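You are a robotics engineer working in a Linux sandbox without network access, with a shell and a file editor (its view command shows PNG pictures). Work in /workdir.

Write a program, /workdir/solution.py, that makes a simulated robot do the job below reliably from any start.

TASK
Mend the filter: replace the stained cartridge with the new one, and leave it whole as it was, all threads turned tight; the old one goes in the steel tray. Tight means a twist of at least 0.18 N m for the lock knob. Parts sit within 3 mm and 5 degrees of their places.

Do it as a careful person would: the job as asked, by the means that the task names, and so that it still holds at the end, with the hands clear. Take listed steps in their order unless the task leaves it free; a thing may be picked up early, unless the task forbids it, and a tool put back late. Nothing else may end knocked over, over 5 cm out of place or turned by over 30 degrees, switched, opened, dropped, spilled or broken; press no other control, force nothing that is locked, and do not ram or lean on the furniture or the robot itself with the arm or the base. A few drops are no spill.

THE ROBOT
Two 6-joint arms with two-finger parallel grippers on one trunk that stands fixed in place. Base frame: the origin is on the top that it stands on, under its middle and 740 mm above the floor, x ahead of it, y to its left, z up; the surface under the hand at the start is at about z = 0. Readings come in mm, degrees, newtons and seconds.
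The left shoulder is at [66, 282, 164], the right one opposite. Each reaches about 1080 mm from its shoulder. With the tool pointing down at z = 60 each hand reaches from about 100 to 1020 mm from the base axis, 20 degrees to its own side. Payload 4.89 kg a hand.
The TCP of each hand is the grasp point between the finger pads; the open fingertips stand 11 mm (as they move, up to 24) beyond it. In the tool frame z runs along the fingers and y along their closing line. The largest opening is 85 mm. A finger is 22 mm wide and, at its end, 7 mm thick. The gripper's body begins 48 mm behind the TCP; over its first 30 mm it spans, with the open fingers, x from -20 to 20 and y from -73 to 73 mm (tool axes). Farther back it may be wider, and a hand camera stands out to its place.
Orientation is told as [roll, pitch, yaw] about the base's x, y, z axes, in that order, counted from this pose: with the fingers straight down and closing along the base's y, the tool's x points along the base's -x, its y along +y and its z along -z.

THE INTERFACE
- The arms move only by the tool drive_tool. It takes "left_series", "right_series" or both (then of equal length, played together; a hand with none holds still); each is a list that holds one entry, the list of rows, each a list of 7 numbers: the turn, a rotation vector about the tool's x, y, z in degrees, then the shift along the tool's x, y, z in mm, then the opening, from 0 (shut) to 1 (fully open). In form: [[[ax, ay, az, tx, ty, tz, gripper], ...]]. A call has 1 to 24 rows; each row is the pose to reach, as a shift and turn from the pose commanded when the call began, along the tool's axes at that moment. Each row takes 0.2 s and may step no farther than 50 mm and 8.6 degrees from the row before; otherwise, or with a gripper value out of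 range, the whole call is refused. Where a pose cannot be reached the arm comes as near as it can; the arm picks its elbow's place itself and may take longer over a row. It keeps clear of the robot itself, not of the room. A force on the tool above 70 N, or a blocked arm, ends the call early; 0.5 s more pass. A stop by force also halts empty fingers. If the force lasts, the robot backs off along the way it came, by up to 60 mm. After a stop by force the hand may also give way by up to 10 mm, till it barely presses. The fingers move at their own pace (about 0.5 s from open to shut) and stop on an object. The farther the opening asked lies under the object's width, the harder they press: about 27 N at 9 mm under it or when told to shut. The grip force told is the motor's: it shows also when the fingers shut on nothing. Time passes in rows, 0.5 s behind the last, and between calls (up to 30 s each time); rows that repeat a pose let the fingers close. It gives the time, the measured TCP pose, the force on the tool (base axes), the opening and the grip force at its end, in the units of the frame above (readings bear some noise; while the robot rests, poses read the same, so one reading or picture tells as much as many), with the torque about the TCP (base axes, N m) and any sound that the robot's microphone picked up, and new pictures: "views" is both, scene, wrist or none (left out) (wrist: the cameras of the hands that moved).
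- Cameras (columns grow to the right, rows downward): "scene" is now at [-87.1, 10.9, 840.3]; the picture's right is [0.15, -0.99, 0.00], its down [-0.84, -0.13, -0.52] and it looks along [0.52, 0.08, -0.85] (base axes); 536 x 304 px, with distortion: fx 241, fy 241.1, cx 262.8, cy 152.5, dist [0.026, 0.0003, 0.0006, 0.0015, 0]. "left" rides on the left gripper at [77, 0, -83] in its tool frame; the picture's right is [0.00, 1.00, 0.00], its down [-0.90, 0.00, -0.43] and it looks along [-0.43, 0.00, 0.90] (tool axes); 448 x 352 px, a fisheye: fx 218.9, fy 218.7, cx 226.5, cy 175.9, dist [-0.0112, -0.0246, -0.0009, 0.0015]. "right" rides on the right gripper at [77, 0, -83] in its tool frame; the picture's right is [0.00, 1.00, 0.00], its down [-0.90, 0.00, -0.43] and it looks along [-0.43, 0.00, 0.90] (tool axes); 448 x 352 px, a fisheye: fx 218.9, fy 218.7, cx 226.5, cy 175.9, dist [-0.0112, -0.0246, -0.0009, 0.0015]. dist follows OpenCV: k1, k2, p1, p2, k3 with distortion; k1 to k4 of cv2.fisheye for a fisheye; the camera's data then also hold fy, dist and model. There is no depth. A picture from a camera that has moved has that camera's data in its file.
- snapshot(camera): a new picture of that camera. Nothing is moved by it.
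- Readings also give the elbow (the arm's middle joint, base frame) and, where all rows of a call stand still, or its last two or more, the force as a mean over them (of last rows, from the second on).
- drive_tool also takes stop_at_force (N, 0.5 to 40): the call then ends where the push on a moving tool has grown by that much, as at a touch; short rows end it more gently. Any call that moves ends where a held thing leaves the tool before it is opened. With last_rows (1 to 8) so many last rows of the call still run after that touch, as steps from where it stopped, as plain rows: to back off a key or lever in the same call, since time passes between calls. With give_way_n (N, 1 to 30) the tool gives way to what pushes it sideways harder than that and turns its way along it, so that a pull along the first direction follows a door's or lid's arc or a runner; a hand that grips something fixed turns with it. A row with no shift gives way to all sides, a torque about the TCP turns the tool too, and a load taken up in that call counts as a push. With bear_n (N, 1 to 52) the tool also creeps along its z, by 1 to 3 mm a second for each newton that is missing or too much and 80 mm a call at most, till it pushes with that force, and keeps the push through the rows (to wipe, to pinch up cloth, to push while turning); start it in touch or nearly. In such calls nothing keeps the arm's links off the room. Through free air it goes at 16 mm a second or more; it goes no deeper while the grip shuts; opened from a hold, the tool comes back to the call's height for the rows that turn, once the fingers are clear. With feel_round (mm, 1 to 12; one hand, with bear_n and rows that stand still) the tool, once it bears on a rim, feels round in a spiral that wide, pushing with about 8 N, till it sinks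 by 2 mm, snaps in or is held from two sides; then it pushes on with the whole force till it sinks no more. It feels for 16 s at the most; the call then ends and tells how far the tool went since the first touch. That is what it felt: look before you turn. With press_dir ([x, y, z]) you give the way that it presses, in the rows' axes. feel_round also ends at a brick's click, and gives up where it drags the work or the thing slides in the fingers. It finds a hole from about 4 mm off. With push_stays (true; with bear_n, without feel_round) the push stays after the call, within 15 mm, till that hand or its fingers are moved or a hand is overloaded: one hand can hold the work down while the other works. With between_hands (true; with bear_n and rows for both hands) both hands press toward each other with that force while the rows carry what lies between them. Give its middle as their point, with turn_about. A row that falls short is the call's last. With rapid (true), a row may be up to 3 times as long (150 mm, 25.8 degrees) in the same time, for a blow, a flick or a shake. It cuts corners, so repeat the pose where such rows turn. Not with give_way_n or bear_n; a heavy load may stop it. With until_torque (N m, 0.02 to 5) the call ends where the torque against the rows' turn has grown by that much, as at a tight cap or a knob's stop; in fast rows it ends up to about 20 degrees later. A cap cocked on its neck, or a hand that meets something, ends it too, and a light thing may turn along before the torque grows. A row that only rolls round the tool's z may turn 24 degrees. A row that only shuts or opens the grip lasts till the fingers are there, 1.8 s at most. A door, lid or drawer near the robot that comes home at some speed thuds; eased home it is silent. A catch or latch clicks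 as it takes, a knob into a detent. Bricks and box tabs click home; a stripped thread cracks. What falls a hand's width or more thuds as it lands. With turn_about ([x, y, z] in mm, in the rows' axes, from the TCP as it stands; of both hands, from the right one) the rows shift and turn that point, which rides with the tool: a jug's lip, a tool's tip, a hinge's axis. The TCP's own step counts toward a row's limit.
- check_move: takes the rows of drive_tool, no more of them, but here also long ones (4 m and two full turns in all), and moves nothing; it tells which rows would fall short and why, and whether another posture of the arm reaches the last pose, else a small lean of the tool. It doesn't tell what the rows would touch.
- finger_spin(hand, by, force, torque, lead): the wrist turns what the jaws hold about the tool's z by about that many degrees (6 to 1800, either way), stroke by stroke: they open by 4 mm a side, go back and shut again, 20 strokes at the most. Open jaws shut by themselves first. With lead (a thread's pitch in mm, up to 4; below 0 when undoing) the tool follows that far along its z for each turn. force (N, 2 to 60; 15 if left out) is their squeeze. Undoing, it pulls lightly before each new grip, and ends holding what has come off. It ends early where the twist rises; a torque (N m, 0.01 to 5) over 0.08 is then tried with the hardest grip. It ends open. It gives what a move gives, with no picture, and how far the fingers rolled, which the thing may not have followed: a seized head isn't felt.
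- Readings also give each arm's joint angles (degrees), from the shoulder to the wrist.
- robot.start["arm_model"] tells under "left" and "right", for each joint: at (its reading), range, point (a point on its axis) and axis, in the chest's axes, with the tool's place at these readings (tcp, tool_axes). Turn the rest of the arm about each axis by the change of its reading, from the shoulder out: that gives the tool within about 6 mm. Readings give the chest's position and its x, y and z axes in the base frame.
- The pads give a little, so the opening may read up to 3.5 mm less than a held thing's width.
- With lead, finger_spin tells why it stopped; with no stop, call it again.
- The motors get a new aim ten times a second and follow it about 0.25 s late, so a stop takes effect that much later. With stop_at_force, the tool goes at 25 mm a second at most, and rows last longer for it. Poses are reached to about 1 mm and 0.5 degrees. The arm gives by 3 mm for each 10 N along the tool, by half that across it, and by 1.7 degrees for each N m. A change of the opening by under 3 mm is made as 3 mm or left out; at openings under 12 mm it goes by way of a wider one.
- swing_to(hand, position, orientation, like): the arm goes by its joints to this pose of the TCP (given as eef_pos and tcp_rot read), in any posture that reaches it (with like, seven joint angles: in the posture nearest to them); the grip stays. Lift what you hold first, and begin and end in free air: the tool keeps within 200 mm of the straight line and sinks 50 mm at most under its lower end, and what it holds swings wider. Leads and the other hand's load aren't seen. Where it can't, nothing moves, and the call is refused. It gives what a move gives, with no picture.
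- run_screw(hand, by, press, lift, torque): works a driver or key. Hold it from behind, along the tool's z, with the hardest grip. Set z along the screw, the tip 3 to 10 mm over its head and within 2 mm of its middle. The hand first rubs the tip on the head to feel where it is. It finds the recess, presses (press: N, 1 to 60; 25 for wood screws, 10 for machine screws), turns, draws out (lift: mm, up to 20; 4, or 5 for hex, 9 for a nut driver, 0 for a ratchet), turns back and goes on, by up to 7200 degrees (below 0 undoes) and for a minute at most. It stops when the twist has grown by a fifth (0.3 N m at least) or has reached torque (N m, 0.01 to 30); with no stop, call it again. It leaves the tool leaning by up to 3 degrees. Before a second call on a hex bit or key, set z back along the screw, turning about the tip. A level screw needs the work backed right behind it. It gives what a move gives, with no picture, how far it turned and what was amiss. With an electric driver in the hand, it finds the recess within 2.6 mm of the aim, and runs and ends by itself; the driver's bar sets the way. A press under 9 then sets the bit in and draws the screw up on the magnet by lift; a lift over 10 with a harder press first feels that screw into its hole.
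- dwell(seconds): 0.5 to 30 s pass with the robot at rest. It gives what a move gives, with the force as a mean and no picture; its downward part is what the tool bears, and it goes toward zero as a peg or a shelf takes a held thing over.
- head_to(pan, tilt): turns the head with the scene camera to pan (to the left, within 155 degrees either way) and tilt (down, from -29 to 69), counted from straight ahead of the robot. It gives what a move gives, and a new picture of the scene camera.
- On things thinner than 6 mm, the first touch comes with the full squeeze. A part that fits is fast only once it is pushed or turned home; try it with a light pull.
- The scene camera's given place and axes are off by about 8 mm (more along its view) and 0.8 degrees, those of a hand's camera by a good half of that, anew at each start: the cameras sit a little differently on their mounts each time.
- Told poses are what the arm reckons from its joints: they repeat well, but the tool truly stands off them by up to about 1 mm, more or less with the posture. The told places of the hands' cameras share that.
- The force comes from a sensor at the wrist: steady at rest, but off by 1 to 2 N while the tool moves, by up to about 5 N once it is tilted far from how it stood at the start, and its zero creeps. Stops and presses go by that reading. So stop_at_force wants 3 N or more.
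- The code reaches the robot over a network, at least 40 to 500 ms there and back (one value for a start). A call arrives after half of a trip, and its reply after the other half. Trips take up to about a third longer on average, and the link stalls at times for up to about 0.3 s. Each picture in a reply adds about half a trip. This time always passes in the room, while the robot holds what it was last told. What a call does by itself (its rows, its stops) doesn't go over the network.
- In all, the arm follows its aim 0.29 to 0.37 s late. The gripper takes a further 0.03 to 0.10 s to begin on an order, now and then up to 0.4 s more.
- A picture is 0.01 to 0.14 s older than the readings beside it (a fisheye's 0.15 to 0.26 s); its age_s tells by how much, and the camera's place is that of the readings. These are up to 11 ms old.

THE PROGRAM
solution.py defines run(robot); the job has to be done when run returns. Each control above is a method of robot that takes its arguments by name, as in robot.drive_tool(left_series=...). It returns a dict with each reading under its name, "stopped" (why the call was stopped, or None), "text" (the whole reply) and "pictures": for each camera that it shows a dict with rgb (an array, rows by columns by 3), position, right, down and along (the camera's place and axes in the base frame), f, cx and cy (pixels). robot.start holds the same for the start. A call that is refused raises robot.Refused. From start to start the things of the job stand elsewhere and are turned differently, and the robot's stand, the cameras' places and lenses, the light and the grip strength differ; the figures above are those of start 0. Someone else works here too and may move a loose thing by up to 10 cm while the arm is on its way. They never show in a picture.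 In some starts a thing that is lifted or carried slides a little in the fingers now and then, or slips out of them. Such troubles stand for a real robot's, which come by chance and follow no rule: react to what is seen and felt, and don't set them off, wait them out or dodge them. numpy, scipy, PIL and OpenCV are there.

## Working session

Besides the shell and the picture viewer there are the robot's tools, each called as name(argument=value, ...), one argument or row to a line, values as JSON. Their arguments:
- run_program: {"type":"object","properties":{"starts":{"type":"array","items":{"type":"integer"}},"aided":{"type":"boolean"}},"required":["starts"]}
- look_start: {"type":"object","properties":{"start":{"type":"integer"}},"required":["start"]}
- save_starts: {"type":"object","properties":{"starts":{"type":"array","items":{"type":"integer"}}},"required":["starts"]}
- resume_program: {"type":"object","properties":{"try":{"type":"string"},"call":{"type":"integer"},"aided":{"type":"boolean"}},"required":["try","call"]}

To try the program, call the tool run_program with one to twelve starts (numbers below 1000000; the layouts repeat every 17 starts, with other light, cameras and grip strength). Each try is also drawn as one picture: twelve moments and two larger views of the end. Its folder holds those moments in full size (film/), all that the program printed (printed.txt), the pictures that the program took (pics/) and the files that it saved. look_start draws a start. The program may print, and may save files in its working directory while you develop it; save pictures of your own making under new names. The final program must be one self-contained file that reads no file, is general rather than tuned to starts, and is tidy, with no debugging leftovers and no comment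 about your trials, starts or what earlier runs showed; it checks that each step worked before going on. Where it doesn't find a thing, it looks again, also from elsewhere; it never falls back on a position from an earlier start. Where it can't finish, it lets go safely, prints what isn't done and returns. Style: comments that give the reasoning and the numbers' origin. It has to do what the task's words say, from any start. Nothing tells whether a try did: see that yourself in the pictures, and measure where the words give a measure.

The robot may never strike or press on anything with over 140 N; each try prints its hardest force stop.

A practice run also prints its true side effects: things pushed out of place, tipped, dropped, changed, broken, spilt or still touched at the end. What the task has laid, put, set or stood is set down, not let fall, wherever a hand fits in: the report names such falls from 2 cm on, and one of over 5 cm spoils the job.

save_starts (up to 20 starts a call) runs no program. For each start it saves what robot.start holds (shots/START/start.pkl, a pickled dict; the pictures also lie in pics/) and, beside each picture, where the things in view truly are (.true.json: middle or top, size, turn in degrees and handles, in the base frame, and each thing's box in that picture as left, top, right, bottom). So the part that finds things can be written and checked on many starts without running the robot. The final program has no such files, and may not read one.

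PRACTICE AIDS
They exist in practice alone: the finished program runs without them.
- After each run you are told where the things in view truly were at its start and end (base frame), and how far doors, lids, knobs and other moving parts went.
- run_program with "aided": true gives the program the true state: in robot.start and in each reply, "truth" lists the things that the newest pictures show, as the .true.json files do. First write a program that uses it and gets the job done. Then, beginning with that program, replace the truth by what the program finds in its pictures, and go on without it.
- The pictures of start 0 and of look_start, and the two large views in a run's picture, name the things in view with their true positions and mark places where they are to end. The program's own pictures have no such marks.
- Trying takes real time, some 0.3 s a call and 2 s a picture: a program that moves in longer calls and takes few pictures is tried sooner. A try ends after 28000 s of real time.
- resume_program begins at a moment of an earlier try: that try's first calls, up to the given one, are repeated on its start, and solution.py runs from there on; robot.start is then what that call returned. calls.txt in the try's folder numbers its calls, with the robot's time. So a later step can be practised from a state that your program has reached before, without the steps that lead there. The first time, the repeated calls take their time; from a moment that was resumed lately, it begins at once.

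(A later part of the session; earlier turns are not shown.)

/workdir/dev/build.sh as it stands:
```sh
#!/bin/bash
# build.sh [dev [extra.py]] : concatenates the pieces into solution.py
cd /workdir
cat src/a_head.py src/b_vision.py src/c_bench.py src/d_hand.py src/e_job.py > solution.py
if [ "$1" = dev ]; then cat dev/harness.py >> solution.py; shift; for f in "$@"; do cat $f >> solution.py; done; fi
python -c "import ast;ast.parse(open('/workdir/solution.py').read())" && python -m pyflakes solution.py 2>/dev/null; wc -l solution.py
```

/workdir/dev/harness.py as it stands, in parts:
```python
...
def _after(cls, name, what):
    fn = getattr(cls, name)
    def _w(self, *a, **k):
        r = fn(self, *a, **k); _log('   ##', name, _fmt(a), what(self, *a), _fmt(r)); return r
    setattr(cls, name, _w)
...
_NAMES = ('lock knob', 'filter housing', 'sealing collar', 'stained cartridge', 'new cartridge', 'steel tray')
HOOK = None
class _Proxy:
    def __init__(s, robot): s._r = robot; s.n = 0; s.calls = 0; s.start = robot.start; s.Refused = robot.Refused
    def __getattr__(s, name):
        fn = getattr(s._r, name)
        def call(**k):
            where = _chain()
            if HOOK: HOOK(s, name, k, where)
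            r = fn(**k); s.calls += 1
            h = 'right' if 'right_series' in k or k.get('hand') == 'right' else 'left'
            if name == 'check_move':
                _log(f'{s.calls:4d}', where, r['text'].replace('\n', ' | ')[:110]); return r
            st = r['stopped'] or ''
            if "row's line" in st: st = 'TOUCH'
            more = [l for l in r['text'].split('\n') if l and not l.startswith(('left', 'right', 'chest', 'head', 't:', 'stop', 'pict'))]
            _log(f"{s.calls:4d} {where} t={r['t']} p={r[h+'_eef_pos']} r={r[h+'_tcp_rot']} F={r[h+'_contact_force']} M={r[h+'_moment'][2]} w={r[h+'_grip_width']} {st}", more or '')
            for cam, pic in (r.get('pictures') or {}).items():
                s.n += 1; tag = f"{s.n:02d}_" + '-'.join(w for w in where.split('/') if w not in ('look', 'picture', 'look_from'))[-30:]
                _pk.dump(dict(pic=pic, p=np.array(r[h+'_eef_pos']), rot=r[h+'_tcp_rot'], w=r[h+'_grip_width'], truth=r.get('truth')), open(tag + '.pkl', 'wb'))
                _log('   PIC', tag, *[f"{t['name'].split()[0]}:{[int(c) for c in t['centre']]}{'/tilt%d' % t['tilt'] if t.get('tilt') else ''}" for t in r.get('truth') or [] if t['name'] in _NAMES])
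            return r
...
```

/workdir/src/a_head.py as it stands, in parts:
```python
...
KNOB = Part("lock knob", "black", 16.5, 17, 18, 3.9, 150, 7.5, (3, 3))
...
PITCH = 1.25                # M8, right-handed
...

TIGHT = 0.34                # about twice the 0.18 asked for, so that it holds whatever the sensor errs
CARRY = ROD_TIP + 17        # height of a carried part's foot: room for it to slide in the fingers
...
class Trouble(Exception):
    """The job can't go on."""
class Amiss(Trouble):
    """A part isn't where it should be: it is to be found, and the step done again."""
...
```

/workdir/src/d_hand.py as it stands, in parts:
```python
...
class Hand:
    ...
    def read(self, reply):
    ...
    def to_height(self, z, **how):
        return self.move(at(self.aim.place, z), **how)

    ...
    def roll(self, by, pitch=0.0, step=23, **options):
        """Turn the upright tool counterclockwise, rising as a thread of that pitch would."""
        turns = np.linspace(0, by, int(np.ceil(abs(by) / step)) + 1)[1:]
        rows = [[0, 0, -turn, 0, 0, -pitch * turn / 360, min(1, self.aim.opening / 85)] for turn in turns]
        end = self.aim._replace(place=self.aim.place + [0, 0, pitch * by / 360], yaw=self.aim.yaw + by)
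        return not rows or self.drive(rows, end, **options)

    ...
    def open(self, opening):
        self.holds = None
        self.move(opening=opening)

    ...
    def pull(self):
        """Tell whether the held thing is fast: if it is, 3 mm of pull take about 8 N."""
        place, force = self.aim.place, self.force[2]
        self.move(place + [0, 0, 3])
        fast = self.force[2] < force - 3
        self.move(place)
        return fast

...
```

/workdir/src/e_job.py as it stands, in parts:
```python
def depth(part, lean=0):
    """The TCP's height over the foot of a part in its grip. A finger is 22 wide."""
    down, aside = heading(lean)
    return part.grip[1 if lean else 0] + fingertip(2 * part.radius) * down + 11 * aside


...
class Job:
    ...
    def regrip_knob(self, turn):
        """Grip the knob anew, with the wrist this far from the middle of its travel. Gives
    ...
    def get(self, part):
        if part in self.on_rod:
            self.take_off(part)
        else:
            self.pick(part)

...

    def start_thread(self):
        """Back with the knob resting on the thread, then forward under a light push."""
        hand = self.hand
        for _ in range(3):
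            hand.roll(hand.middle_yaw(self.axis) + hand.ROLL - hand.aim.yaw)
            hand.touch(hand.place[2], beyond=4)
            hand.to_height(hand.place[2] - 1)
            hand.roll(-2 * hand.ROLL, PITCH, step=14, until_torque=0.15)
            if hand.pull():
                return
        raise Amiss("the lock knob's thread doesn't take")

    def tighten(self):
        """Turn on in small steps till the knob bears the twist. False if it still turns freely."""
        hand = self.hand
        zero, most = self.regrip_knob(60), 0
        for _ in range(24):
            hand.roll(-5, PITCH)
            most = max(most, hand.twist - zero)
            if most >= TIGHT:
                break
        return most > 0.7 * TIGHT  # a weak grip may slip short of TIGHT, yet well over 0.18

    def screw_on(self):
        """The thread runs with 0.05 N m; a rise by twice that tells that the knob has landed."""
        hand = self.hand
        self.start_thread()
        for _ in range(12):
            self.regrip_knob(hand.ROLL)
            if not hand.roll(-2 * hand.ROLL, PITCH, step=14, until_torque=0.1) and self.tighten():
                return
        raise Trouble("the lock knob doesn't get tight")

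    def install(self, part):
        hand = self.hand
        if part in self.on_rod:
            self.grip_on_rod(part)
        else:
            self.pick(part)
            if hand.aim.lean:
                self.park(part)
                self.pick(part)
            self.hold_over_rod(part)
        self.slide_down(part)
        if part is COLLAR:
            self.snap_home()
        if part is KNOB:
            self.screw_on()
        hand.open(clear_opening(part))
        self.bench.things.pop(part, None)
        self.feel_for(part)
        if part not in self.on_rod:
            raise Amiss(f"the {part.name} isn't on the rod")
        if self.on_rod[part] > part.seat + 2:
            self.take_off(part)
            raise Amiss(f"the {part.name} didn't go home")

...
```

```bash
cd /workdir && python - <<'EOF'
p='src/e_job.py'; s=open(p).read()
old=s[s.index("    def start_thread("):s.index("    def install(")]
s=s.replace(old,'''    def tighten(self):
        """Turn on in small steps till the knob has borne the twist twice: a single reading may
        be 0.15 off, as the pads ride on its lobes. False if it still turns freely."""
        hand = self.hand
        zero, borne = self.regrip_knob(60), 0
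        for _ in range(24):
            hand.roll(-5, PITCH)
            borne += hand.twist - zero >= TIGHT
            if borne == 2:
                return True
        return False

    def screw_on(self):
        """Start the thread under a light push, and try it with a pull. It runs with 0.05 N m;
        a rise by twice that tells that the knob has landed."""
        hand, taken = self.hand, False
        for stroke in range(16):
            self.regrip_knob(hand.ROLL)
            if not taken:
                hand.to_height(hand.place[2] - 1)
            landed = not hand.roll(-2 * hand.ROLL, PITCH, step=14, until_torque=0.1)
            taken = taken or hand.pull()
            if not taken and stroke == 2:
                hand.to_height(CARRY + depth(KNOB))
                raise Amiss("the lock knob's thread doesn't take")
            if taken and landed and self.tighten():
                return
        raise Trouble("the lock knob doesn't get tight")

''')
open(p,'w').write(s)
p='src/a_head.py'; s=open(p).read()
s=s.replace("TIGHT = 0.34 ","TIGHT = 0.32 ")
open(p,'w').write(s)
p='dev/harness.py'; s=open(p).read()
s=s.replace('''{st}", more or '')''','''{st}", more or '', _held(r, h))''')
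s=s.replace("HOOK = None",'''HOOK = None
_JOB = []
_after(Job, '__init__', lambda s, r: _JOB.append(s))
def _held(r, h):
    part = _JOB and _JOB[0].hand.holds
    for t in r.get('truth') or []:
        if part and t['name'].endswith(part.name):
            return f"HELD {part.name.split()[0]} {np.round(np.array(t['centre']) - r[h+'_eef_pos'], 1).tolist()} tilt {t.get('tilt')}"
    return \'\'''')
open(p,'w').write(s)
EOF
dev/build.sh dev
```

```text
1160 solution.py
```

run_program(
  starts=[1,2,3,4,7,9,13,14],
  aided=true,
)

```text
start 1: the program ran to its end; ended at 213 s after 109 calls; force stops 0; side effects: none; picture: runs/020_start1/film.png
truly, at the start (base frame, mm): new cartridge middle [207.0, 19.0, 38.0], turned 9.0 degrees; filter housing middle [355.0, 70.0, 87.0], turned -90.0 degrees; lock knob middle [355.0, 70.0, 159.0], turned -90.0 degrees; stained cartridge middle [355.0, 70.0, 70.0], turned -90.0 degrees; filter scrap top [339.0, 294.0, 4.0], turned -83.0 degrees; leaflet middle [569.0, 208.0, 133.0], turned -93.0 degrees; steel tray middle [339.0, 294.0, 14.0], turned -83.0 degrees
truly, at the end (base frame, mm): new cartridge middle [207.0, 19.0, 38.0], turned 9.0 degrees; filter housing middle [160.0, -135.0, 63.0], turned -90.0 degrees; sealing collar middle [355.0, 70.0, 116.0], turned -90.0 degrees; lock knob middle [284.0, -85.0, 9.0], turned -105.0 degrees; stained cartridge middle [355.0, 70.0, 70.0], turned -90.0 degrees; filter scrap top [339.0, 294.0, 4.0], turned -83.0 degrees; cucumber piece middle [244.0, -305.0, 21.0], turned -90.0 degrees; bamboo board middle [275.0, -305.0, 5.0], turned -90.0 degrees; cucumber piece middle [306.0, -305.0, 21.0], turned -90.0 degrees; leaflet middle [614.0, -520.0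, 133.0], turned -90.0 degrees; enamel dish middle [415.0, -305.0, 25.0], turned -90.0 degrees; press frame middle [395.0, -520.0, 62.0], turned -90.0 degrees
Stopped: the left arm didn't get to its aim (out of reach). Not done: take off the housing; take off the sealing collar; put the stained cartridge in the steel tray; put in the new cartridge; press on the sealing collar; put on the housing; screw the lock knob tight.

start 2: the program ran to its end; ended at 615 s after 292 calls; force stops 0; side effects: none; picture: runs/020_start2/film.png
truly, at the start (base frame, mm): new cartridge middle [379.0, -68.0, 38.0], turned -26.0 degrees; filter housing middle [355.0, 70.0, 87.0], turned -90.0 degrees; lock knob middle [355.0, 70.0, 159.0], turned -90.0 degrees; stained cartridge middle [355.0, 70.0, 70.0], turned -90.0 degrees; filter scrap top [409.0, 236.0, 4.0], turned -94.0 degrees; leaflet middle [596.0, 151.0, 133.0], turned -89.0 degrees; steel tray middle [409.0, 236.0, 14.0], turned -94.0 degrees; enamel dish middle [415.0, -305.0, 25.0], turned -90.0 degrees
truly, at the end (base frame, mm): new cartridge middle [355.0, 70.0, 70.0], turned -21.0 degrees; filter housing middle [355.0, 70.0, 87.0], turned -90.0 degrees; lock knob middle [355.0, 70.0, 159.0], turned -135.0 degrees; stained cartridge middle [404.0, 237.0, 42.0], turned -90.0 degrees; filter scrap top [409.0, 236.0, 4.0], turned -94.0 degrees; steel tray middle [409.0, 236.0, 14.0], turned -94.0 degrees; leaflet middle [596.0, 151.0, 133.0], turned -89.0 degrees; leaflet middle [614.0, -520.0, 133.0], turned -90.0 degrees; enamel dish middle [415.0, -305.0, 25.0], turned -90.0 degrees; press frame middle [395.0, -520.0, 62.0], turned -90.0 degrees; cucumber piece middle [306.0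, -305.0, 21.0], turned -90.0 degrees; cucumber piece middle [244.0, -305.0, 21.0], turned -90.0 degrees
Done: the filter is whole and tight, with the new cartridge in it and the old one in the tray.

start 3: the program ran to its end; ended at 555 s after 294 calls; force stops 0; side effects: none; picture: runs/020_start3/film.png
truly, at the start (base frame, mm): new cartridge middle [309.0, 360.0, 38.0], turned 13.0 degrees; filter housing middle [355.0, 570.0, 87.0], turned -90.0 degrees; lock knob middle [355.0, 570.0, 159.0], turned -90.0 degrees; stained cartridge middle [355.0, 570.0, 70.0], turned -90.0 degrees; filter scrap top [227.0, 651.0, 4.0], turned -94.0 degrees; press frame middle [395.0, -20.0, 62.0], turned -90.0 degrees; leaflet middle [614.0, -20.0, 133.0], turned -90.0 degrees; leaflet middle [606.0, 493.0, 133.0], turned -91.0 degrees; enamel dish middle [415.0, 195.0, 25.0], turned -90.0 degrees; yoke bar middle [260.0, -20.0, 8.0], turned -90.0 degrees; cucumber piece middle [306.0, 195.0, 21.0], turned -90.0 degrees; cucumber piece middle [244.0, 195.0, 21.0], turned -90.0 degrees; bamboo board middle [275.0, 195.0, 5.0], turned -90.0 degrees; steel tray middle [227.0, 651.0, 14.0], turned -94.0 degrees
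truly, at the end (base frame, mm): new cartridge middle [354.0, 571.0, 70.0], turned 14.0 degrees; filter housing middle [355.0, 569.0, 87.0], turned -90.0 degrees; lock knob middle [355.0, 570.0, 159.0], turned 170.0 degrees; stained cartridge middle [224.0, 653.0, 42.0], turned -90.0 degrees; filter scrap top [227.0, 651.0, 4.0], turned -94.0 degrees; steel tray middle [227.0, 651.0, 14.0], turned -94.0 degrees; leaflet middle [606.0, 493.0, 133.0], turned -91.0 degrees; press frame middle [395.0, -20.0, 62.0], turned -90.0 degrees; leaflet middle [614.0, -20.0, 133.0], turned -90.0 degrees; enamel dish middle [415.0, 195.0, 25.0], turned -90.0 degrees; yoke bar middle [260.0, -20.0, 8.0], turned -90.0 degrees; cucumber piece middle [306.0, 195.0, 21.0], turned -90.0 degrees; cucumber piece middle [244.0, 195.0, 21.0], turned -90.0 degrees; bamboo board middle [275.0, 195.0, 5.0], turned -90.0 degrees
Done: the filter is whole and tight, with the new cartridge in it and the old one in the tray.

start 4: the program ran to its end; ended at 219 s after 110 calls; force stops 0; side effects: none; picture: runs/020_start4/film.png
truly, at the start (base frame, mm): new cartridge middle [383.0, -87.0, 38.0], turned 68.0 degrees; filter housing middle [355.0, 70.0, 87.0], turned -90.0 degrees; lock knob middle [355.0, 70.0, 159.0], turned -90.0 degrees; stained cartridge middle [355.0, 70.0, 70.0], turned -90.0 degrees; filter scrap top [283.0, 219.0, 4.0], turned -94.0 degrees; cup peg middle [385.0, 600.0, 48.0], turned 90.0 degrees; cup peg middle [320.0, 600.0, 48.0], turned 90.0 degrees; leaflet middle [606.0, 92.0, 133.0], turned -88.0 degrees
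truly, at the end (base frame, mm): new cartridge middle [383.0, -87.0, 38.0], turned 68.0 degrees; filter housing middle [159.0, -140.0, 63.0], turned -90.0 degrees; sealing collar middle [355.0, 70.0, 116.0], turned -90.0 degrees; lock knob middle [229.0, -30.0, 9.0], turned -109.0 degrees; stained cartridge middle [355.0, 70.0, 70.0], turned -90.0 degrees; filter scrap top [283.0, 219.0, 4.0], turned -94.0 degrees; cucumber piece middle [244.0, -305.0, 21.0], turned -90.0 degrees; bamboo board middle [275.0, -305.0, 5.0], turned -90.0 degrees; cucumber piece middle [306.0, -305.0, 21.0], turned -90.0 degrees; enamel dish middle [415.0, -305.0, 25.0], turned -90.0 degrees; leaflet middle [614.0, -520.0, 133.0], turned -90.0 degrees; press frame middle [395.0, -520.0, 62.0], turned -90.0 degrees; steel tray middle [283.0, 219.0, 14.0], turned -94.0 degrees; yoke bar middle [260.0, -520.0, 8.0], turned -90.0 degrees
Stopped: the left arm didn't get to its aim (out of reach). Not done: take off the housing; take off the sealing collar; put the stained cartridge in the steel tray; put in the new cartridge; press on the sealing collar; put on the housing; screw the lock knob tight.

start 7: the program ran to its end; ended at 316 s after 163 calls; force stops 0; side effects: none; picture: runs/020_start7/film.png
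truly, at the start (base frame, mm): new cartridge middle [299.0, 299.0, 38.0], turned -179.0 degrees; filter housing middle [305.0, 470.0, 87.0], turned -90.0 degrees; sealing collar middle [305.0, 470.0, 116.0], turned -90.0 degrees; lock knob middle [305.0, 470.0, 159.0], turned -90.0 degrees; stained cartridge middle [305.0, 470.0, 70.0], turned -90.0 degrees; filter scrap top [250.0, 659.0, 4.0], turned -92.0 degrees; chopstick cup middle [180.0, 1070.0, 40.0], turned -90.0 degrees; cup peg middle [270.0, 1075.0, 48.0], turned 90.0 degrees; cup peg middle [335.0, 1075.0, 48.0], turned 90.0 degrees; cup peg middle [270.0, 1000.0, 48.0], turned 90.0 degrees; enamel dish middle [365.0, 95.0, 25.0], turned -90.0 degrees; cup divider middle [150.0, 985.0, 47.0], turned -90.0 degrees; scourer dish middle [80.0, 1075.0, 14.0], turned 90.0 degrees; leaflet middle [564.0, -120.0, 133.0], turned -90.0 degrees; cup peg middle [335.0, 1000.0, 48.0], turned 90.0 degrees; cucumber piece middle [256.0, 95.0, 21.0], turned -90.0 degrees
truly, at the end (base frame, mm): new cartridge middle [376.0, 326.0, 38.0], turned -180.0 degrees; filter housing middle [244.0, 819.0, 63.0], turned -90.0 degrees; sealing collar middle [101.0, 700.0, 9.0], turned -45.0 degrees; lock knob middle [110.0, 794.0, 9.0], turned -132.0 degrees; stained cartridge middle [245.0, 658.0, 42.0], turned -90.0 degrees; filter scrap top [250.0, 659.0, 4.0], turned -92.0 degrees; leaflet middle [512.0, 425.0, 133.0], turned -88.0 degrees; cucumber piece middle [256.0, 95.0, 21.0], turned -90.0 degrees; leaflet middle [564.0, -120.0, 133.0], turned -90.0 degrees; enamel dish middle [365.0, 95.0, 25.0], turned -90.0 degrees; cucumber piece middle [194.0, 95.0, 21.0], turned -90.0 degrees; bamboo board middle [225.0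, 95.0, 5.0], turned -90.0 degrees; press frame middle [345.0, -120.0, 62.0], turned -90.0 degrees; yoke bar middle [210.0, -120.0, 8.0], turned -90.0 degrees
Stopped: no way to grip the new cartridge is clear. Not done: put in the new cartridge; press on the sealing collar; put on the housing; screw the lock knob tight.

start 9: the program ran to its end; ended at 737 s after 370 calls; force stops 0; side effects: none; picture: runs/020_start9/film.png
truly, at the start (base frame, mm): new cartridge middle [440.0, -77.0, 38.0], turned -98.0 degrees; filter housing middle [355.0, 70.0, 87.0], turned -90.0 degrees; lock knob middle [355.0, 70.0, 159.0], turned -90.0 degrees; stained cartridge middle [355.0, 70.0, 70.0], turned -90.0 degrees; filter scrap top [213.0, 180.0, 4.0], turned -116.0 degrees; leaflet middle [591.0, 184.0, 133.0], turned -87.0 degrees; enamel dish middle [415.0, -305.0, 25.0], turned -90.0 degrees; cucumber piece middle [306.0, -305.0, 21.0], turned -90.0 degrees
truly, at the end (base frame, mm): new cartridge middle [355.0, 69.0, 70.0], turned -96.0 degrees; filter housing middle [354.0, 70.0, 87.0], turned -98.0 degrees; lock knob middle [355.0, 70.0, 159.0], turned -132.0 degrees; stained cartridge middle [210.0, 180.0, 42.0], turned -94.0 degrees; filter scrap top [213.0, 180.0, 4.0], turned -116.0 degrees; steel tray middle [213.0, 180.0, 14.0], turned -116.0 degrees; leaflet middle [591.0, 184.0, 133.0], turned -87.0 degrees; leaflet middle [614.0, -520.0, 133.0], turned -90.0 degrees; enamel dish middle [415.0, -305.0, 25.0], turned -90.0 degrees; press frame middle [395.0, -520.0, 62.0], turned -90.0 degrees; cucumber piece middle [306.0, -305.0, 21.0], turned -90.0 degrees; cucumber piece middle [244.0, -305.0, 21.0], turned -90.0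 degrees
Trying again: the housing slipped out of the fingers.
Trying again: the sealing collar slipped out of the fingers.
Trying again: the lock knob slid in the fingers.
Done: the filter is whole and tight, with the new cartridge in it and the old one in the tray.

start 13: the program ran to its end; ended at 206 s after 151 calls; force stops 0; side effects: none; picture: runs/020_start13/film.png
truly, at the start (base frame, mm): new cartridge middle [220.0, 316.0, 38.0], turned 166.0 degrees; filter housing middle [305.0, 470.0, 87.0], turned -90.0 degrees; sealing collar middle [305.0, 470.0, 116.0], turned -90.0 degrees; lock knob middle [305.0, 470.0, 159.0], turned -90.0 degrees; stained cartridge middle [305.0, 470.0, 70.0], turned -90.0 degrees; filter scrap top [263.0, 671.0, 4.0], turned -55.0 degrees; chopstick cup middle [180.0, 1070.0, 40.0], turned -90.0 degrees; cup peg middle [270.0, 1075.0, 48.0], turned 90.0 degrees; cup peg middle [335.0, 1075.0, 48.0], turned 90.0 degrees; cup peg middle [270.0, 1000.0, 48.0], turned 90.0 degrees; cup divider middle [150.0, 985.0, 47.0], turned -90.0 degrees; scourer dish middle [80.0, 1075.0, 14.0], turned 90.0 degrees; cup peg middle [335.0, 1000.0, 48.0], turned 90.0 degrees; enamel dish middle [365.0, 95.0, 25.0], turned -90.0 degrees; cucumber piece middle [256.0, 95.0, 21.0], turned -90.0 degrees; leaflet middle [564.0, -120.0, 133.0], turned -90.0 degrees
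truly, at the end (base frame, mm): new cartridge middle [219.0, 314.0, 38.0], turned 166.0 degrees; filter housing middle [305.0, 470.0, 87.0], turned -90.0 degrees; lock knob middle [305.0, 470.0, 159.0], turned -90.0 degrees; stained cartridge middle [305.0, 470.0, 70.0], turned -90.0 degrees; filter scrap top [263.0, 671.0, 4.0], turned -55.0 degrees; cucumber piece middle [256.0, 95.0, 21.0], turned -90.0 degrees; enamel dish middle [365.0, 95.0, 25.0], turned -90.0 degrees; cucumber piece middle [194.0, 95.0, 21.0], turned -90.0 degrees; bamboo board middle [225.0, 95.0, 5.0], turned -90.0 degrees; leaflet middle [564.0, -120.0, 133.0], turned -90.0 degrees; press frame middle [345.0, -120.0, 62.0], turned -90.0 degrees; leaflet middle [528.0, 611.0, 133.0], turned -82.0 degrees; steel tray middle [263.0, 671.0, 14.0], turned -55.0 degrees; yoke bar middle [210.0, -120.0, 8.0], turned -90.0 degrees
Stopped: the new cartridge can't be gripped. Not done: get at the new cartridge; take off the lock knob; take off the housing; take off the sealing collar; put the stained cartridge in the steel tray; put in the new cartridge; press on the sealing collar; put on the housing; screw the lock knob tight.

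start 14: the program ran to its end; ended at 64 s after 31 calls; force stops 0; side effects: none; picture: runs/020_start14/film.png
truly, at the start (base frame, mm): new cartridge middle [325.0, -196.0, 38.0], turned -90.0 degrees; filter housing middle [355.0, 70.0, 87.0], turned -90.0 degrees; lock knob middle [355.0, 70.0, 159.0], turned -90.0 degrees; stained cartridge middle [355.0, 70.0, 70.0], turned -90.0 degrees; filter scrap top [217.0, 167.0, 4.0], turned -94.0 degrees; leaflet middle [571.0, 19.0, 133.0], turned -91.0 degrees; enamel dish middle [415.0, -305.0, 25.0], turned -90.0 degrees
truly, at the end (base frame, mm): new cartridge middle [325.0, -196.0, 38.0], turned -90.0 degrees; filter housing middle [355.0, 70.0, 87.0], turned -90.0 degrees; lock knob middle [355.0, 70.0, 159.0], turned -90.0 degrees; stained cartridge middle [355.0, 70.0, 70.0], turned -90.0 degrees; filter scrap top [217.0, 167.0, 4.0], turned -94.0 degrees; cucumber piece middle [306.0, -305.0, 21.0], turned -90.0 degrees; cucumber piece middle [244.0, -305.0, 21.0], turned -90.0 degrees; enamel dish middle [415.0, -305.0, 25.0], turned -90.0 degrees; bamboo board middle [275.0, -305.0, 5.0], turned -90.0 degrees; leaflet middle [614.0, -520.0, 133.0], turned -90.0 degrees; leaflet middle [571.0, 19.0, 133.0], turned -91.0 degrees; press frame middle [395.0, -520.0, 62.0], turned -90.0 degrees
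Stopped: no way to grip the new cartridge is clear. Not done: get at the new cartridge; take off the lock knob; take off the housing; take off the sealing collar; put the stained cartridge in the steel tray; put in the new cartridge; press on the sealing collar; put on the housing; screw the lock knob tight.
```

```bash
cd /workdir; ls; ls runs | tail -20; wc -l src/*.py; cat src/e_job.py
```

```text
dev
pics
runs
shots
solution.py
src
start0
015_start28
015_start29
015_start31
015_start32
015_start33
016_start0
017_start0
017_start5
017_start6
018_start0
018_start6
019_start6
020_start1
020_start13
020_start14
020_start2
020_start3
020_start4
020_start7
020_start9
   79 src/a_head.py
  270 src/b_vision.py
   82 src/c_bench.py
  170 src/d_hand.py
  483 src/e_job.py
  121 src/v0.py
  275 src/vision.py
 1480 total


def depth(part, lean=0):
    """The TCP's height over the foot of a part in its grip. A finger is 22 wide."""
    down, aside = heading(lean)
    return part.grip[1 if lean else 0] + fingertip(2 * part.radius) * down + 11 * aside


def clear_opening(part):
    """11 mm of room to each side of a part."""
    return 2 * part.radius + 22


def stand_off(grasp):
    """Where the hand takes its last look at a part, the fingers still clear of it: over it or,
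    leaning, beside it."""
    return grasp.place + (at(75 * heading(grasp.yaw), 0) if grasp.lean else [0, 0, 36])


# -------------------------------------------------------------------------------- the job

class Job:
    # Round the filter. The camera rides 77 behind the TCP and the gripper hides what lies far
    # ahead, so the first six see all the bench within reach. The others are for a second look.
    LOOKOUTS = [(120, 220), (120, 0), (120, -220), (-20, -200), (-20, 0), (-20, 200),
                (50, 340), (50, 110), (50, -110), (50, -300)]

    def __init__(self, robot):
        self.robot = robot
        self.hands = [Hand(robot, "left"), Hand(robot, "right")]
        self.hand = self.hands[0]
        self.calibration = Calibration()
        self.on_rod = {part: part.seat for part in (OLD, COLLAR, HOUSING, KNOB)}  # the heights of their feet
        self.places = {}                # of the other parts: the middles of their feet
        self.axis = self.tray = self.bench = None
        self.home_yaw = 0.0             # keeps the fingers and the camera away from the spout
        self.off_centre = 0.0           # the held part's bore, along the tool's x
        self.as_gripped = None          # its picture just after the grip, and its bore in that

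    # Looking about

    def travel(self, place, z, yaw=None, **changes):
        """Rise to z if the hand is lower, then cross to place."""
        hand = self.hand
        if hand.aim.place[2] < z - 1:
            hand.to_height(z)
        hand.move(at(place, z), yaw=hand.reachable_yaw(self.home_yaw if yaw is None else yaw, place), **changes)

    def look(self):
        return View(self.hand.picture(), self.calibration.mount)

    def look_from(self, place, z=LOOKOUT):
        self.travel(self.hand.outside(place), z, 0, lean=0, opening=85)
        return self.look()

    def make_room(self, place, gap):
        """The idle hand steps aside, by no more than the gap, as a wall may be near."""
        idle, = (hand for hand in self.hands if hand is not self.hand)
        x, y, z = idle.aim.place
        aside = idle.sign * min(idle.sign * place[1] + gap, abs(idle.base[1]))
        if idle.sign * (aside - y) > 0:
            idle.move(idle.outside([x, aside, max(z, LOOKOUT)]))

    def find_filter(self):
        """Look down on each lead in the first pictures, then along the bench."""
        grid = Grid((150, -950), (600, 950), 3)

        def leads(view):
            return grid.peaks(filter_score(view, grid), 0.4, 60)

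        first = [lead for picture in self.robot.start["pictures"].values() for lead in leads(View(picture))]
        side = 1 if self.robot.start["head pan, tilt"][0] >= 0 else -1
        stations = [place for _, place in sorted(first, key=lambda lead: -lead[0])]
        stations += [np.array([360.0, side * y]) for y in (450, 150, 750, -150, -450, -750)]
        while stations:
            station = stations.pop(0)
            self.hand = min(self.hands, key=lambda hand: apart(hand.base, station))
            self.make_room(station, 300)
            view = self.look_from(station)
            for score, place in leads(view):
                self.axis = fit_knob(view, place, top_of(KNOB))
                if self.axis is not None and score > 0.5:
                    self.calibration.add(KNOB, view, at(self.axis, top_of(KNOB)), 1.5)
                    return
            stations = [place for place in stations if apart(place, station) > 40]
        raise Trouble("the filter isn't to be seen")

    def calibrate(self, mark, z, sight, error):
        """Look at one mark from four sides; sight finds it in a view."""
        hand = self.hand
        middle = hand.middle_yaw(hand.place)
        for turn in (135, 45, -45, -135):
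            hand.roll(middle + turn - hand.aim.yaw)
            view = self.look()
            place = sight(view)
            if place is not None:
                self.calibration.add(mark, view, at(place, z), error)
        self.calibration.solve()

    def survey(self):
        """Find the filter's axis and spout, the tray, the new cartridge and the free bench."""
        self.find_filter()
        self.make_room(self.axis, 490)  # the parts stand up to 250 from the filter, and a wrist is wide
        self.travel(self.axis, top_of(KNOB) + 100)
        self.calibrate(KNOB, top_of(KNOB), lambda view: fit_knob(view, self.axis, top_of(KNOB)), 0.5)
        self.axis = self.calibration.marks[KNOB][:2]
        views = []
        for offset in self.LOOKOUTS:
            views.append(self.look_from(self.axis + offset))
            if len(views) >= 6:
                self.home_yaw = spout_bearing(views, self.axis)
                self.bench = Bench(self.axis, self.home_yaw)
                if self.spot_tray(views) and self.spot(NEW, views, self.axis, 450):
                    self.bench.map_rest(views)
                    return
        raise Trouble("the steel tray or the new cartridge isn't to be seen")

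    def spot_tray(self, views, empty=True):
        """The tray's outline scores 0.6 and more, the print on the leaflets half of that."""
        near, reach = (self.axis, [300, 480]) if self.tray is None else (self.tray, [200, 200])
        score, place, turn = find_tray(views, Grid(near - reach, near + reach, 3), empty)
        if score > 0.4:
            self.tray = place
            self.bench.set_tray(place, turn)
        return score > 0.4

    def note(self, part, place):
        in_tray = apart(place, self.tray) < TRAY_HALF
        self.places[part] = at(place, TRAY_FLOOR if in_tray else 0)
        self.bench.set_part(part, place[:2])

    def spot(self, part, views, near, reach):
        """Note the place that the views agree on best, if they show the part at all."""
        hits = [(score, place) for view in views for score, place in find_upright(view, part, near[:2], reach)
                if apart(place, self.axis) > 60]
        if hits:
            scores, places = map(np.array, zip(*hits))
            weights = max(scores * (apart(places[:, None], places) < 15), key=sum)
            self.note(part, weights @ places / weights.sum())
        return bool(hits)

    def locate(self, part):
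        """Look where the part was last, and 100 mm round it in case it was moved; then all round."""
        last = self.places[part]
        if self.spot(part, [self.look_from(last, TRAVEL + part.height)], last, 130):
            return
        for offset in self.LOOKOUTS:
            if self.spot(part, [self.look_from(self.axis + offset)], self.axis, 450):
                return
        raise Trouble(f"the {part.name} isn't standing anywhere in sight")

    # Parts on the bench

    def plan(self, part, foot, leans=(0, 30, 42, 55)):
        """The pose for gripping a part with its foot at this place, or None. The hand leans only
        where it can't come from above: under the spout, or close to the arm's own base."""
        opening, options = clear_opening(part), []
        body = hand_points(opening)
        for lean in leans:
            for turn in range(-165, 180, 15):
                yaw = self.hand.reachable_yaw(self.home_yaw + turn, foot)
                grasp = Pose(foot + [0, 0, depth(part, lean)], yaw, lean, opening)
                way = np.vstack([np.linspace(grasp.place, stand_off(grasp), 3),
                                 np.linspace(stand_off(grasp), at(stand_off(grasp), TRAVEL), 7)[1:]])
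                room = self.bench.clearance(way[:, None] + body @ tool_axes(yaw, lean).T, without=part).min()
                if room > 8:
                    options.append((min(room, 25) - lean - abs(turn) / 30, grasp))
            if lean == 0 or lean == leans[-1]:
                for _, grasp in sorted(options, key=lambda option: -option[0]):
                    way = (at(stand_off(grasp), CARRY + depth(part)), stand_off(grasp), grasp.place)
                    if self.hand.can_reach(*[grasp._replace(place=place, opening=0) for place in way]):
                        return grasp
                options = []
        return None

    def back_off(self, grasp):
        self.hand.move(stand_off(grasp))
        self.hand.to_height(TRAVEL)

    def close_in(self, part, grasp):
        """Come in by feel and grip. False, with the hand up again, if the part isn't there."""
        hand, floor = self.hand, self.places[part][2]
        self.travel(stand_off(grasp), TRAVEL, grasp.yaw, lean=grasp.lean, opening=grasp.opening)
        bore = find_bore(self.look(), part, grasp.place[:2], 12, floor) if hand.lower(stand_off(grasp)[2]) else None
        if bore is None:
            hand.to_height(TRAVEL)
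            return False
        grasp = grasp._replace(place=at(bore, grasp.place[2]))
        hand.move(stand_off(grasp))
        if hand.move(grasp.place, step=10, stop_at_force=4.5):
            if hand.grip(part):
                view = self.look()
                gripped = fit_hole(view, part, hand.place, floor + part.height)
                if gripped is not None and apart(gripped, hand.place) < 4:
                    self.off_centre = (bore - hand.place[:2]) @ hand.axes[:2, 0]
                    self.as_gripped = view.picture, gripped, floor + part.height
                    return True
            hand.open(grasp.opening)
        self.back_off(grasp)
        return False

    def pick(self, part):
        """Take a part from the bench and lift it to the carrying height."""
        hand = self.hand
        for _ in range(5):
            self.locate(part)
            grasp = self.plan(part, self.places[part])
            if grasp is None:
                raise Trouble(f"no way to grip the {part.name} is clear")
            if self.close_in(part, grasp):
                if grasp.lean:  # out sideways, just off the bench
                    hand.to_height(grasp.place[2] + 8)
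                    hand.move(stand_off(grasp) + [0, 0, 8], step=15)
                hand.to_height(CARRY + depth(part, grasp.lean))
                return
        raise Trouble(f"the {part.name} can't be gripped")

    def set_down(self, part, pose):
        """Stand the held part by feel. False, with the part up again, if it meets something
        higher or lower than a slide in the fingers would explain."""
        hand, height = self.hand, CARRY + depth(part, pose.lean)
        aside = stand_off(pose) if pose.lean else pose.place
        self.travel(aside, height, pose.yaw)
        if hand.lower(pose.place[2] + 12) and hand.move(at(pose.place, hand.aim.place[2]), stop_at_force=4.5):
            if hand.touch(pose.place[2], beyond=12):
                self.note(part, hand.place)
                hand.open(pose.opening)
                hand.move(stand_off(pose))
                foot = self.places[part]
                bore = find_bore(self.look(), part, foot[:2], 15, foot[2])
                if bore is None:
                    raise Amiss(f"the {part.name} doesn't stand where it was set down")
                self.note(part, bore)
                return True
        hand.move(at(aside, pose.place[2] + 25))
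        hand.to_height(height)
        return False

    def park(self, part):
        """Stand the held part near the filter where there is most room. 80 mm are enough for
        the hand; 350 from the arm's base leaves it within reach even if someone moves it."""
        hand, grid = self.hand, self.bench.grid
        room = self.bench.clearance(at(grid.xy, 0), without=part) - part.widest
        reach = apart(grid.xy, hand.base)
        merit = 200 + np.minimum(room, 80) - 0.1 * apart(grid.xy, self.axis) - 0.15 * np.maximum(350 - reach, 0)
        usable = (room > 15) & (reach > 270) & (apart(grid.xy, (0, 0)) > 200)
        for _, place in grid.peaks(merit * usable, 1, 40, most=10):
            pose = self.plan(part, at(place, 0), [0])
            if pose and hand.aim.lean:
                pose = self.plan(part, at(place, 0), [hand.aim.lean])
            if pose and self.set_down(part, pose):
                return
        raise Trouble(f"there is no room to put the {part.name} down")

    def bring_out(self, part):
        """Only an upright hand puts a part on the rod, so one that it can't get at is moved first."""
        if not self.plan(part, self.places[part], [0]):
            self.pick(part)
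            self.park(part)

    # Parts on the rod

    def feel_for(self, part):
        """With a fingertip to each side of the rod, feel whether the part is on it, and how high."""
        hand, gap = self.hand, 16
        self.travel(self.axis, TRAVEL, lean=0, opening=gap)
        self.on_rod.pop(part, None)
        if hand.touch(top_of(part) + fingertip(gap), beyond=8):
            self.on_rod[part] = hand.place[2] - fingertip(gap) - part.height
        hand.to_height(TRAVEL)

    def grip_on_rod(self, part):
        hand, z = self.hand, max(self.on_rod[part] + depth(part), PALM_ON_ROD + 2)
        self.travel(self.axis, TRAVEL, lean=0, opening=clear_opening(part))
        if hand.touch(z, beyond=0) or not hand.grip(part):
            raise Amiss(f"the {part.name} isn't on the rod as it should be")

    def regrip_knob(self, turn):
        """Grip the knob anew, with the wrist this far from the middle of its travel. Gives
        the twist that the sensor reads with nothing in the hand."""
        hand = self.hand
        hand.open(46)
        hand.roll(hand.middle_yaw(self.axis) + turn - hand.aim.yaw)
        zero = hand.twist
        if not hand.grip(KNOB):
            raise Amiss("the lock knob isn't between the fingers")
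        return zero

    def centre_on_knob(self):
        """The arm gives, so a grip on the fixed knob draws the TCP onto the axis along the
        closing line. Two grips square to each other fix the axis better than the camera does."""
        hand = self.hand
        for turn in (0, -90):
            self.regrip_knob(turn)
            closing = hand.axes[:2, 1]
            self.axis = self.axis + closing * ((hand.place[:2] - self.axis) @ closing)
        hand.open(46)
        hand.move(at(self.axis, hand.aim.place[2]))

    def unscrew(self):
        """The thread has about seven turns."""
        hand = self.hand
        for _ in range(12):
            self.regrip_knob(-hand.ROLL)
            hand.roll(2 * hand.ROLL, PITCH)
            if not hand.pull():
                return
        raise Trouble("the lock knob doesn't come off")

    def take_off(self, part):
        self.grip_on_rod(part)
        if part is KNOB:
            if self.on_rod[part] < part.seat + part.short / 2:
                self.centre_on_knob()
            self.unscrew()
        if not self.hand.to_height(CARRY + depth(part), stop_at_force=35):  # more than a push fit holds
            raise Amiss(f"the {part.name} sticks")
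        del self.on_rod[part]

    def get(self, part):
        if part in self.on_rod:
            self.take_off(part)
        else:
            self.pick(part)

    def remove(self, part):
        self.get(part)
        self.park(part)
        if part is HOUSING and not self.hand.aim.lean:  # its black bore in white is the sharpest mark there is
            place = self.places[part][:2]
            self.calibrate(part, part.height, lambda view: find_bore(view, part, place, 8), 0.1)

    def discard(self, part):
        """Stand the old cartridge in the tray and see that it is in there."""
        hand = self.hand
        self.get(part)
        pose = self.plan(part, at(self.tray, TRAY_FLOOR), [hand.aim.lean])
        if not (pose and self.set_down(part, pose)):
            self.park(part)
        views = [self.look_from(self.tray + offset) for offset in ((40, -90), (40, 90))]
        if not self.spot_tray(views, empty=False):
            views += [self.look_from(self.axis + offset) for offset in self.LOOKOUTS]
            if not self.spot_tray(views, empty=False):
                raise Trouble("the steel tray isn't to be seen any more")
        if apart(self.places[part], self.tray) > TRAY_HALF - 10:
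            raise Amiss(f"the {part.name} isn't in the tray")

    def hold_over_rod(self, part):
        """Bring the bore over the rod's tip, and see that the part hasn't slid in the fingers."""
        hand = self.hand
        self.travel(self.axis, CARRY + depth(part))
        picture, bore, z = self.as_gripped
        now = fit_hole(View(dict(picture, rgb=hand.picture()["rgb"]), self.calibration.mount), part, bore, z)
        if now is None or apart(now, bore) > 0.8:  # the bores leave 1 mm round the rod
            raise Amiss(f"the {part.name} slid in the fingers")
        aim = at(self.axis - self.off_centre * hand.axes[:2, 0], ROD_TIP + depth(part) + 4)
        if hand.lower(aim[2]):
            hand.settle(aim)

    def slide_down(self, part):
        """Lower the part along the rod to where it rests. Where it catches, feel round."""
        hand, due = self.hand, part.seat + part.short + depth(part)
        for _ in range(3):
            if hand.lower(due + 4):
                hand.touch(due, beyond=min(3, due - PALM_ON_ROD - 0.5))
                return
            hand.bear(10, feel_round=4)
        raise Amiss(f"the {part.name} doesn't go down the rod")

    def snap_home(self):
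        """Push fits take 6 to 30 N. The collar snaps as it goes home and pops as it comes out."""
        hand = self.hand
        for force in (26, 38):
            hand.bear(force)
            hand.to_height(hand.place[2] + 0.5)
            if hand.heard.rfind("snap") > hand.heard.rfind("pop"):
                return

    def tighten(self):
        """Turn on in small steps till the knob has borne the twist twice: a single reading may
        be 0.15 off, as the pads ride on its lobes. False if it still turns freely."""
        hand = self.hand
        zero, borne = self.regrip_knob(60), 0
        for _ in range(24):
            hand.roll(-5, PITCH)
            borne += hand.twist - zero >= TIGHT
            if borne == 2:
                return True
        return False

    def screw_on(self):
        """Start the thread under a light push, and try it with a pull. It runs with 0.05 N m;
        a rise by twice that tells that the knob has landed."""
        hand, taken = self.hand, False
        for stroke in range(16):
            self.regrip_knob(hand.ROLL)
            if not taken:
                hand.to_height(hand.place[2] - 1)
            landed = not hand.roll(-2 * hand.ROLL, PITCH, step=14, until_torque=0.1)
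            taken = taken or hand.pull()
            if not taken and stroke == 2:
                hand.to_height(CARRY + depth(KNOB))
                raise Amiss("the lock knob's thread doesn't take")
            if taken and landed and self.tighten():
                return
        raise Trouble("the lock knob doesn't get tight")

    def install(self, part):
        hand = self.hand
        if part in self.on_rod:
            self.grip_on_rod(part)
        else:
            self.pick(part)
            if hand.aim.lean:
                self.park(part)
                self.pick(part)
            self.hold_over_rod(part)
        self.slide_down(part)
        if part is COLLAR:
            self.snap_home()
        if part is KNOB:
            self.screw_on()
        hand.open(clear_opening(part))
        self.bench.things.pop(part, None)
        self.feel_for(part)
        if part not in self.on_rod:
            raise Amiss(f"the {part.name} isn't on the rod")
        if self.on_rod[part] > part.seat + 2:
            self.take_off(part)
            raise Amiss(f"the {part.name} didn't go home")

    # When something is amiss

    def let_go(self):
        """Leave what is held on the rod if it is on there, else on the bench, and rise clear."""
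        hand, part = self.hand, self.hand.holds
        if part:
            rest = depth(part, hand.aim.lean)
            if apart(hand.place, self.axis) < 10 and hand.place[2] - rest < ROD_TIP - 6:
                hand.lower(max(part.seat + rest, PALM_ON_ROD + 2))
            else:
                hand.to_height(CARRY + rest)
                self.park(part)
        hand.open(hand.width + 22)
        hand.to_height(max(hand.place[2], TRAVEL))

    def attempt(self, step, part):
        """Do a step; after a mishap, find out where its part has got to and do it again."""
        for _ in range(5):
            try:
                return step(part) if part else step()
            except Amiss as mishap:
                print(f"Trying again: {mishap}.")
                self.places.setdefault(part, at(self.hand.place, 0))
                self.let_go()
                if step != self.bring_out:
                    self.feel_for(part)
        raise Trouble("it went amiss five times")


def run(robot):
    job = Job(robot)
    steps = [("find the filter, the tray and the new cartridge", job.survey, None),
             ("get at the new cartridge", job.bring_out, NEW),
             ("take off the lock knob", job.remove, KNOB),
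             ("take off the housing", job.remove, HOUSING),
             ("take off the sealing collar", job.remove, COLLAR),
             ("put the stained cartridge in the steel tray", job.discard, OLD),
             ("put in the new cartridge", job.install, NEW),
             ("press on the sealing collar", job.install, COLLAR),
             ("put on the housing", job.install, HOUSING),
             ("screw the lock knob tight", job.install, KNOB)]
    try:
        while steps:
            job.attempt(*steps[0][1:])
            steps.pop(0)
        print("Done: the filter is whole and tight, with the new cartridge in it and the old one in the tray.")
    except (Trouble, robot.Refused) as trouble:
        print(f"Stopped: {trouble}. Not done: {'; '.join(name for name, *_ in steps)}.")
        try:
            job.let_go()
        except (Trouble, robot.Refused) as further:
            print(f"The hand isn't clear: {further}.")
```

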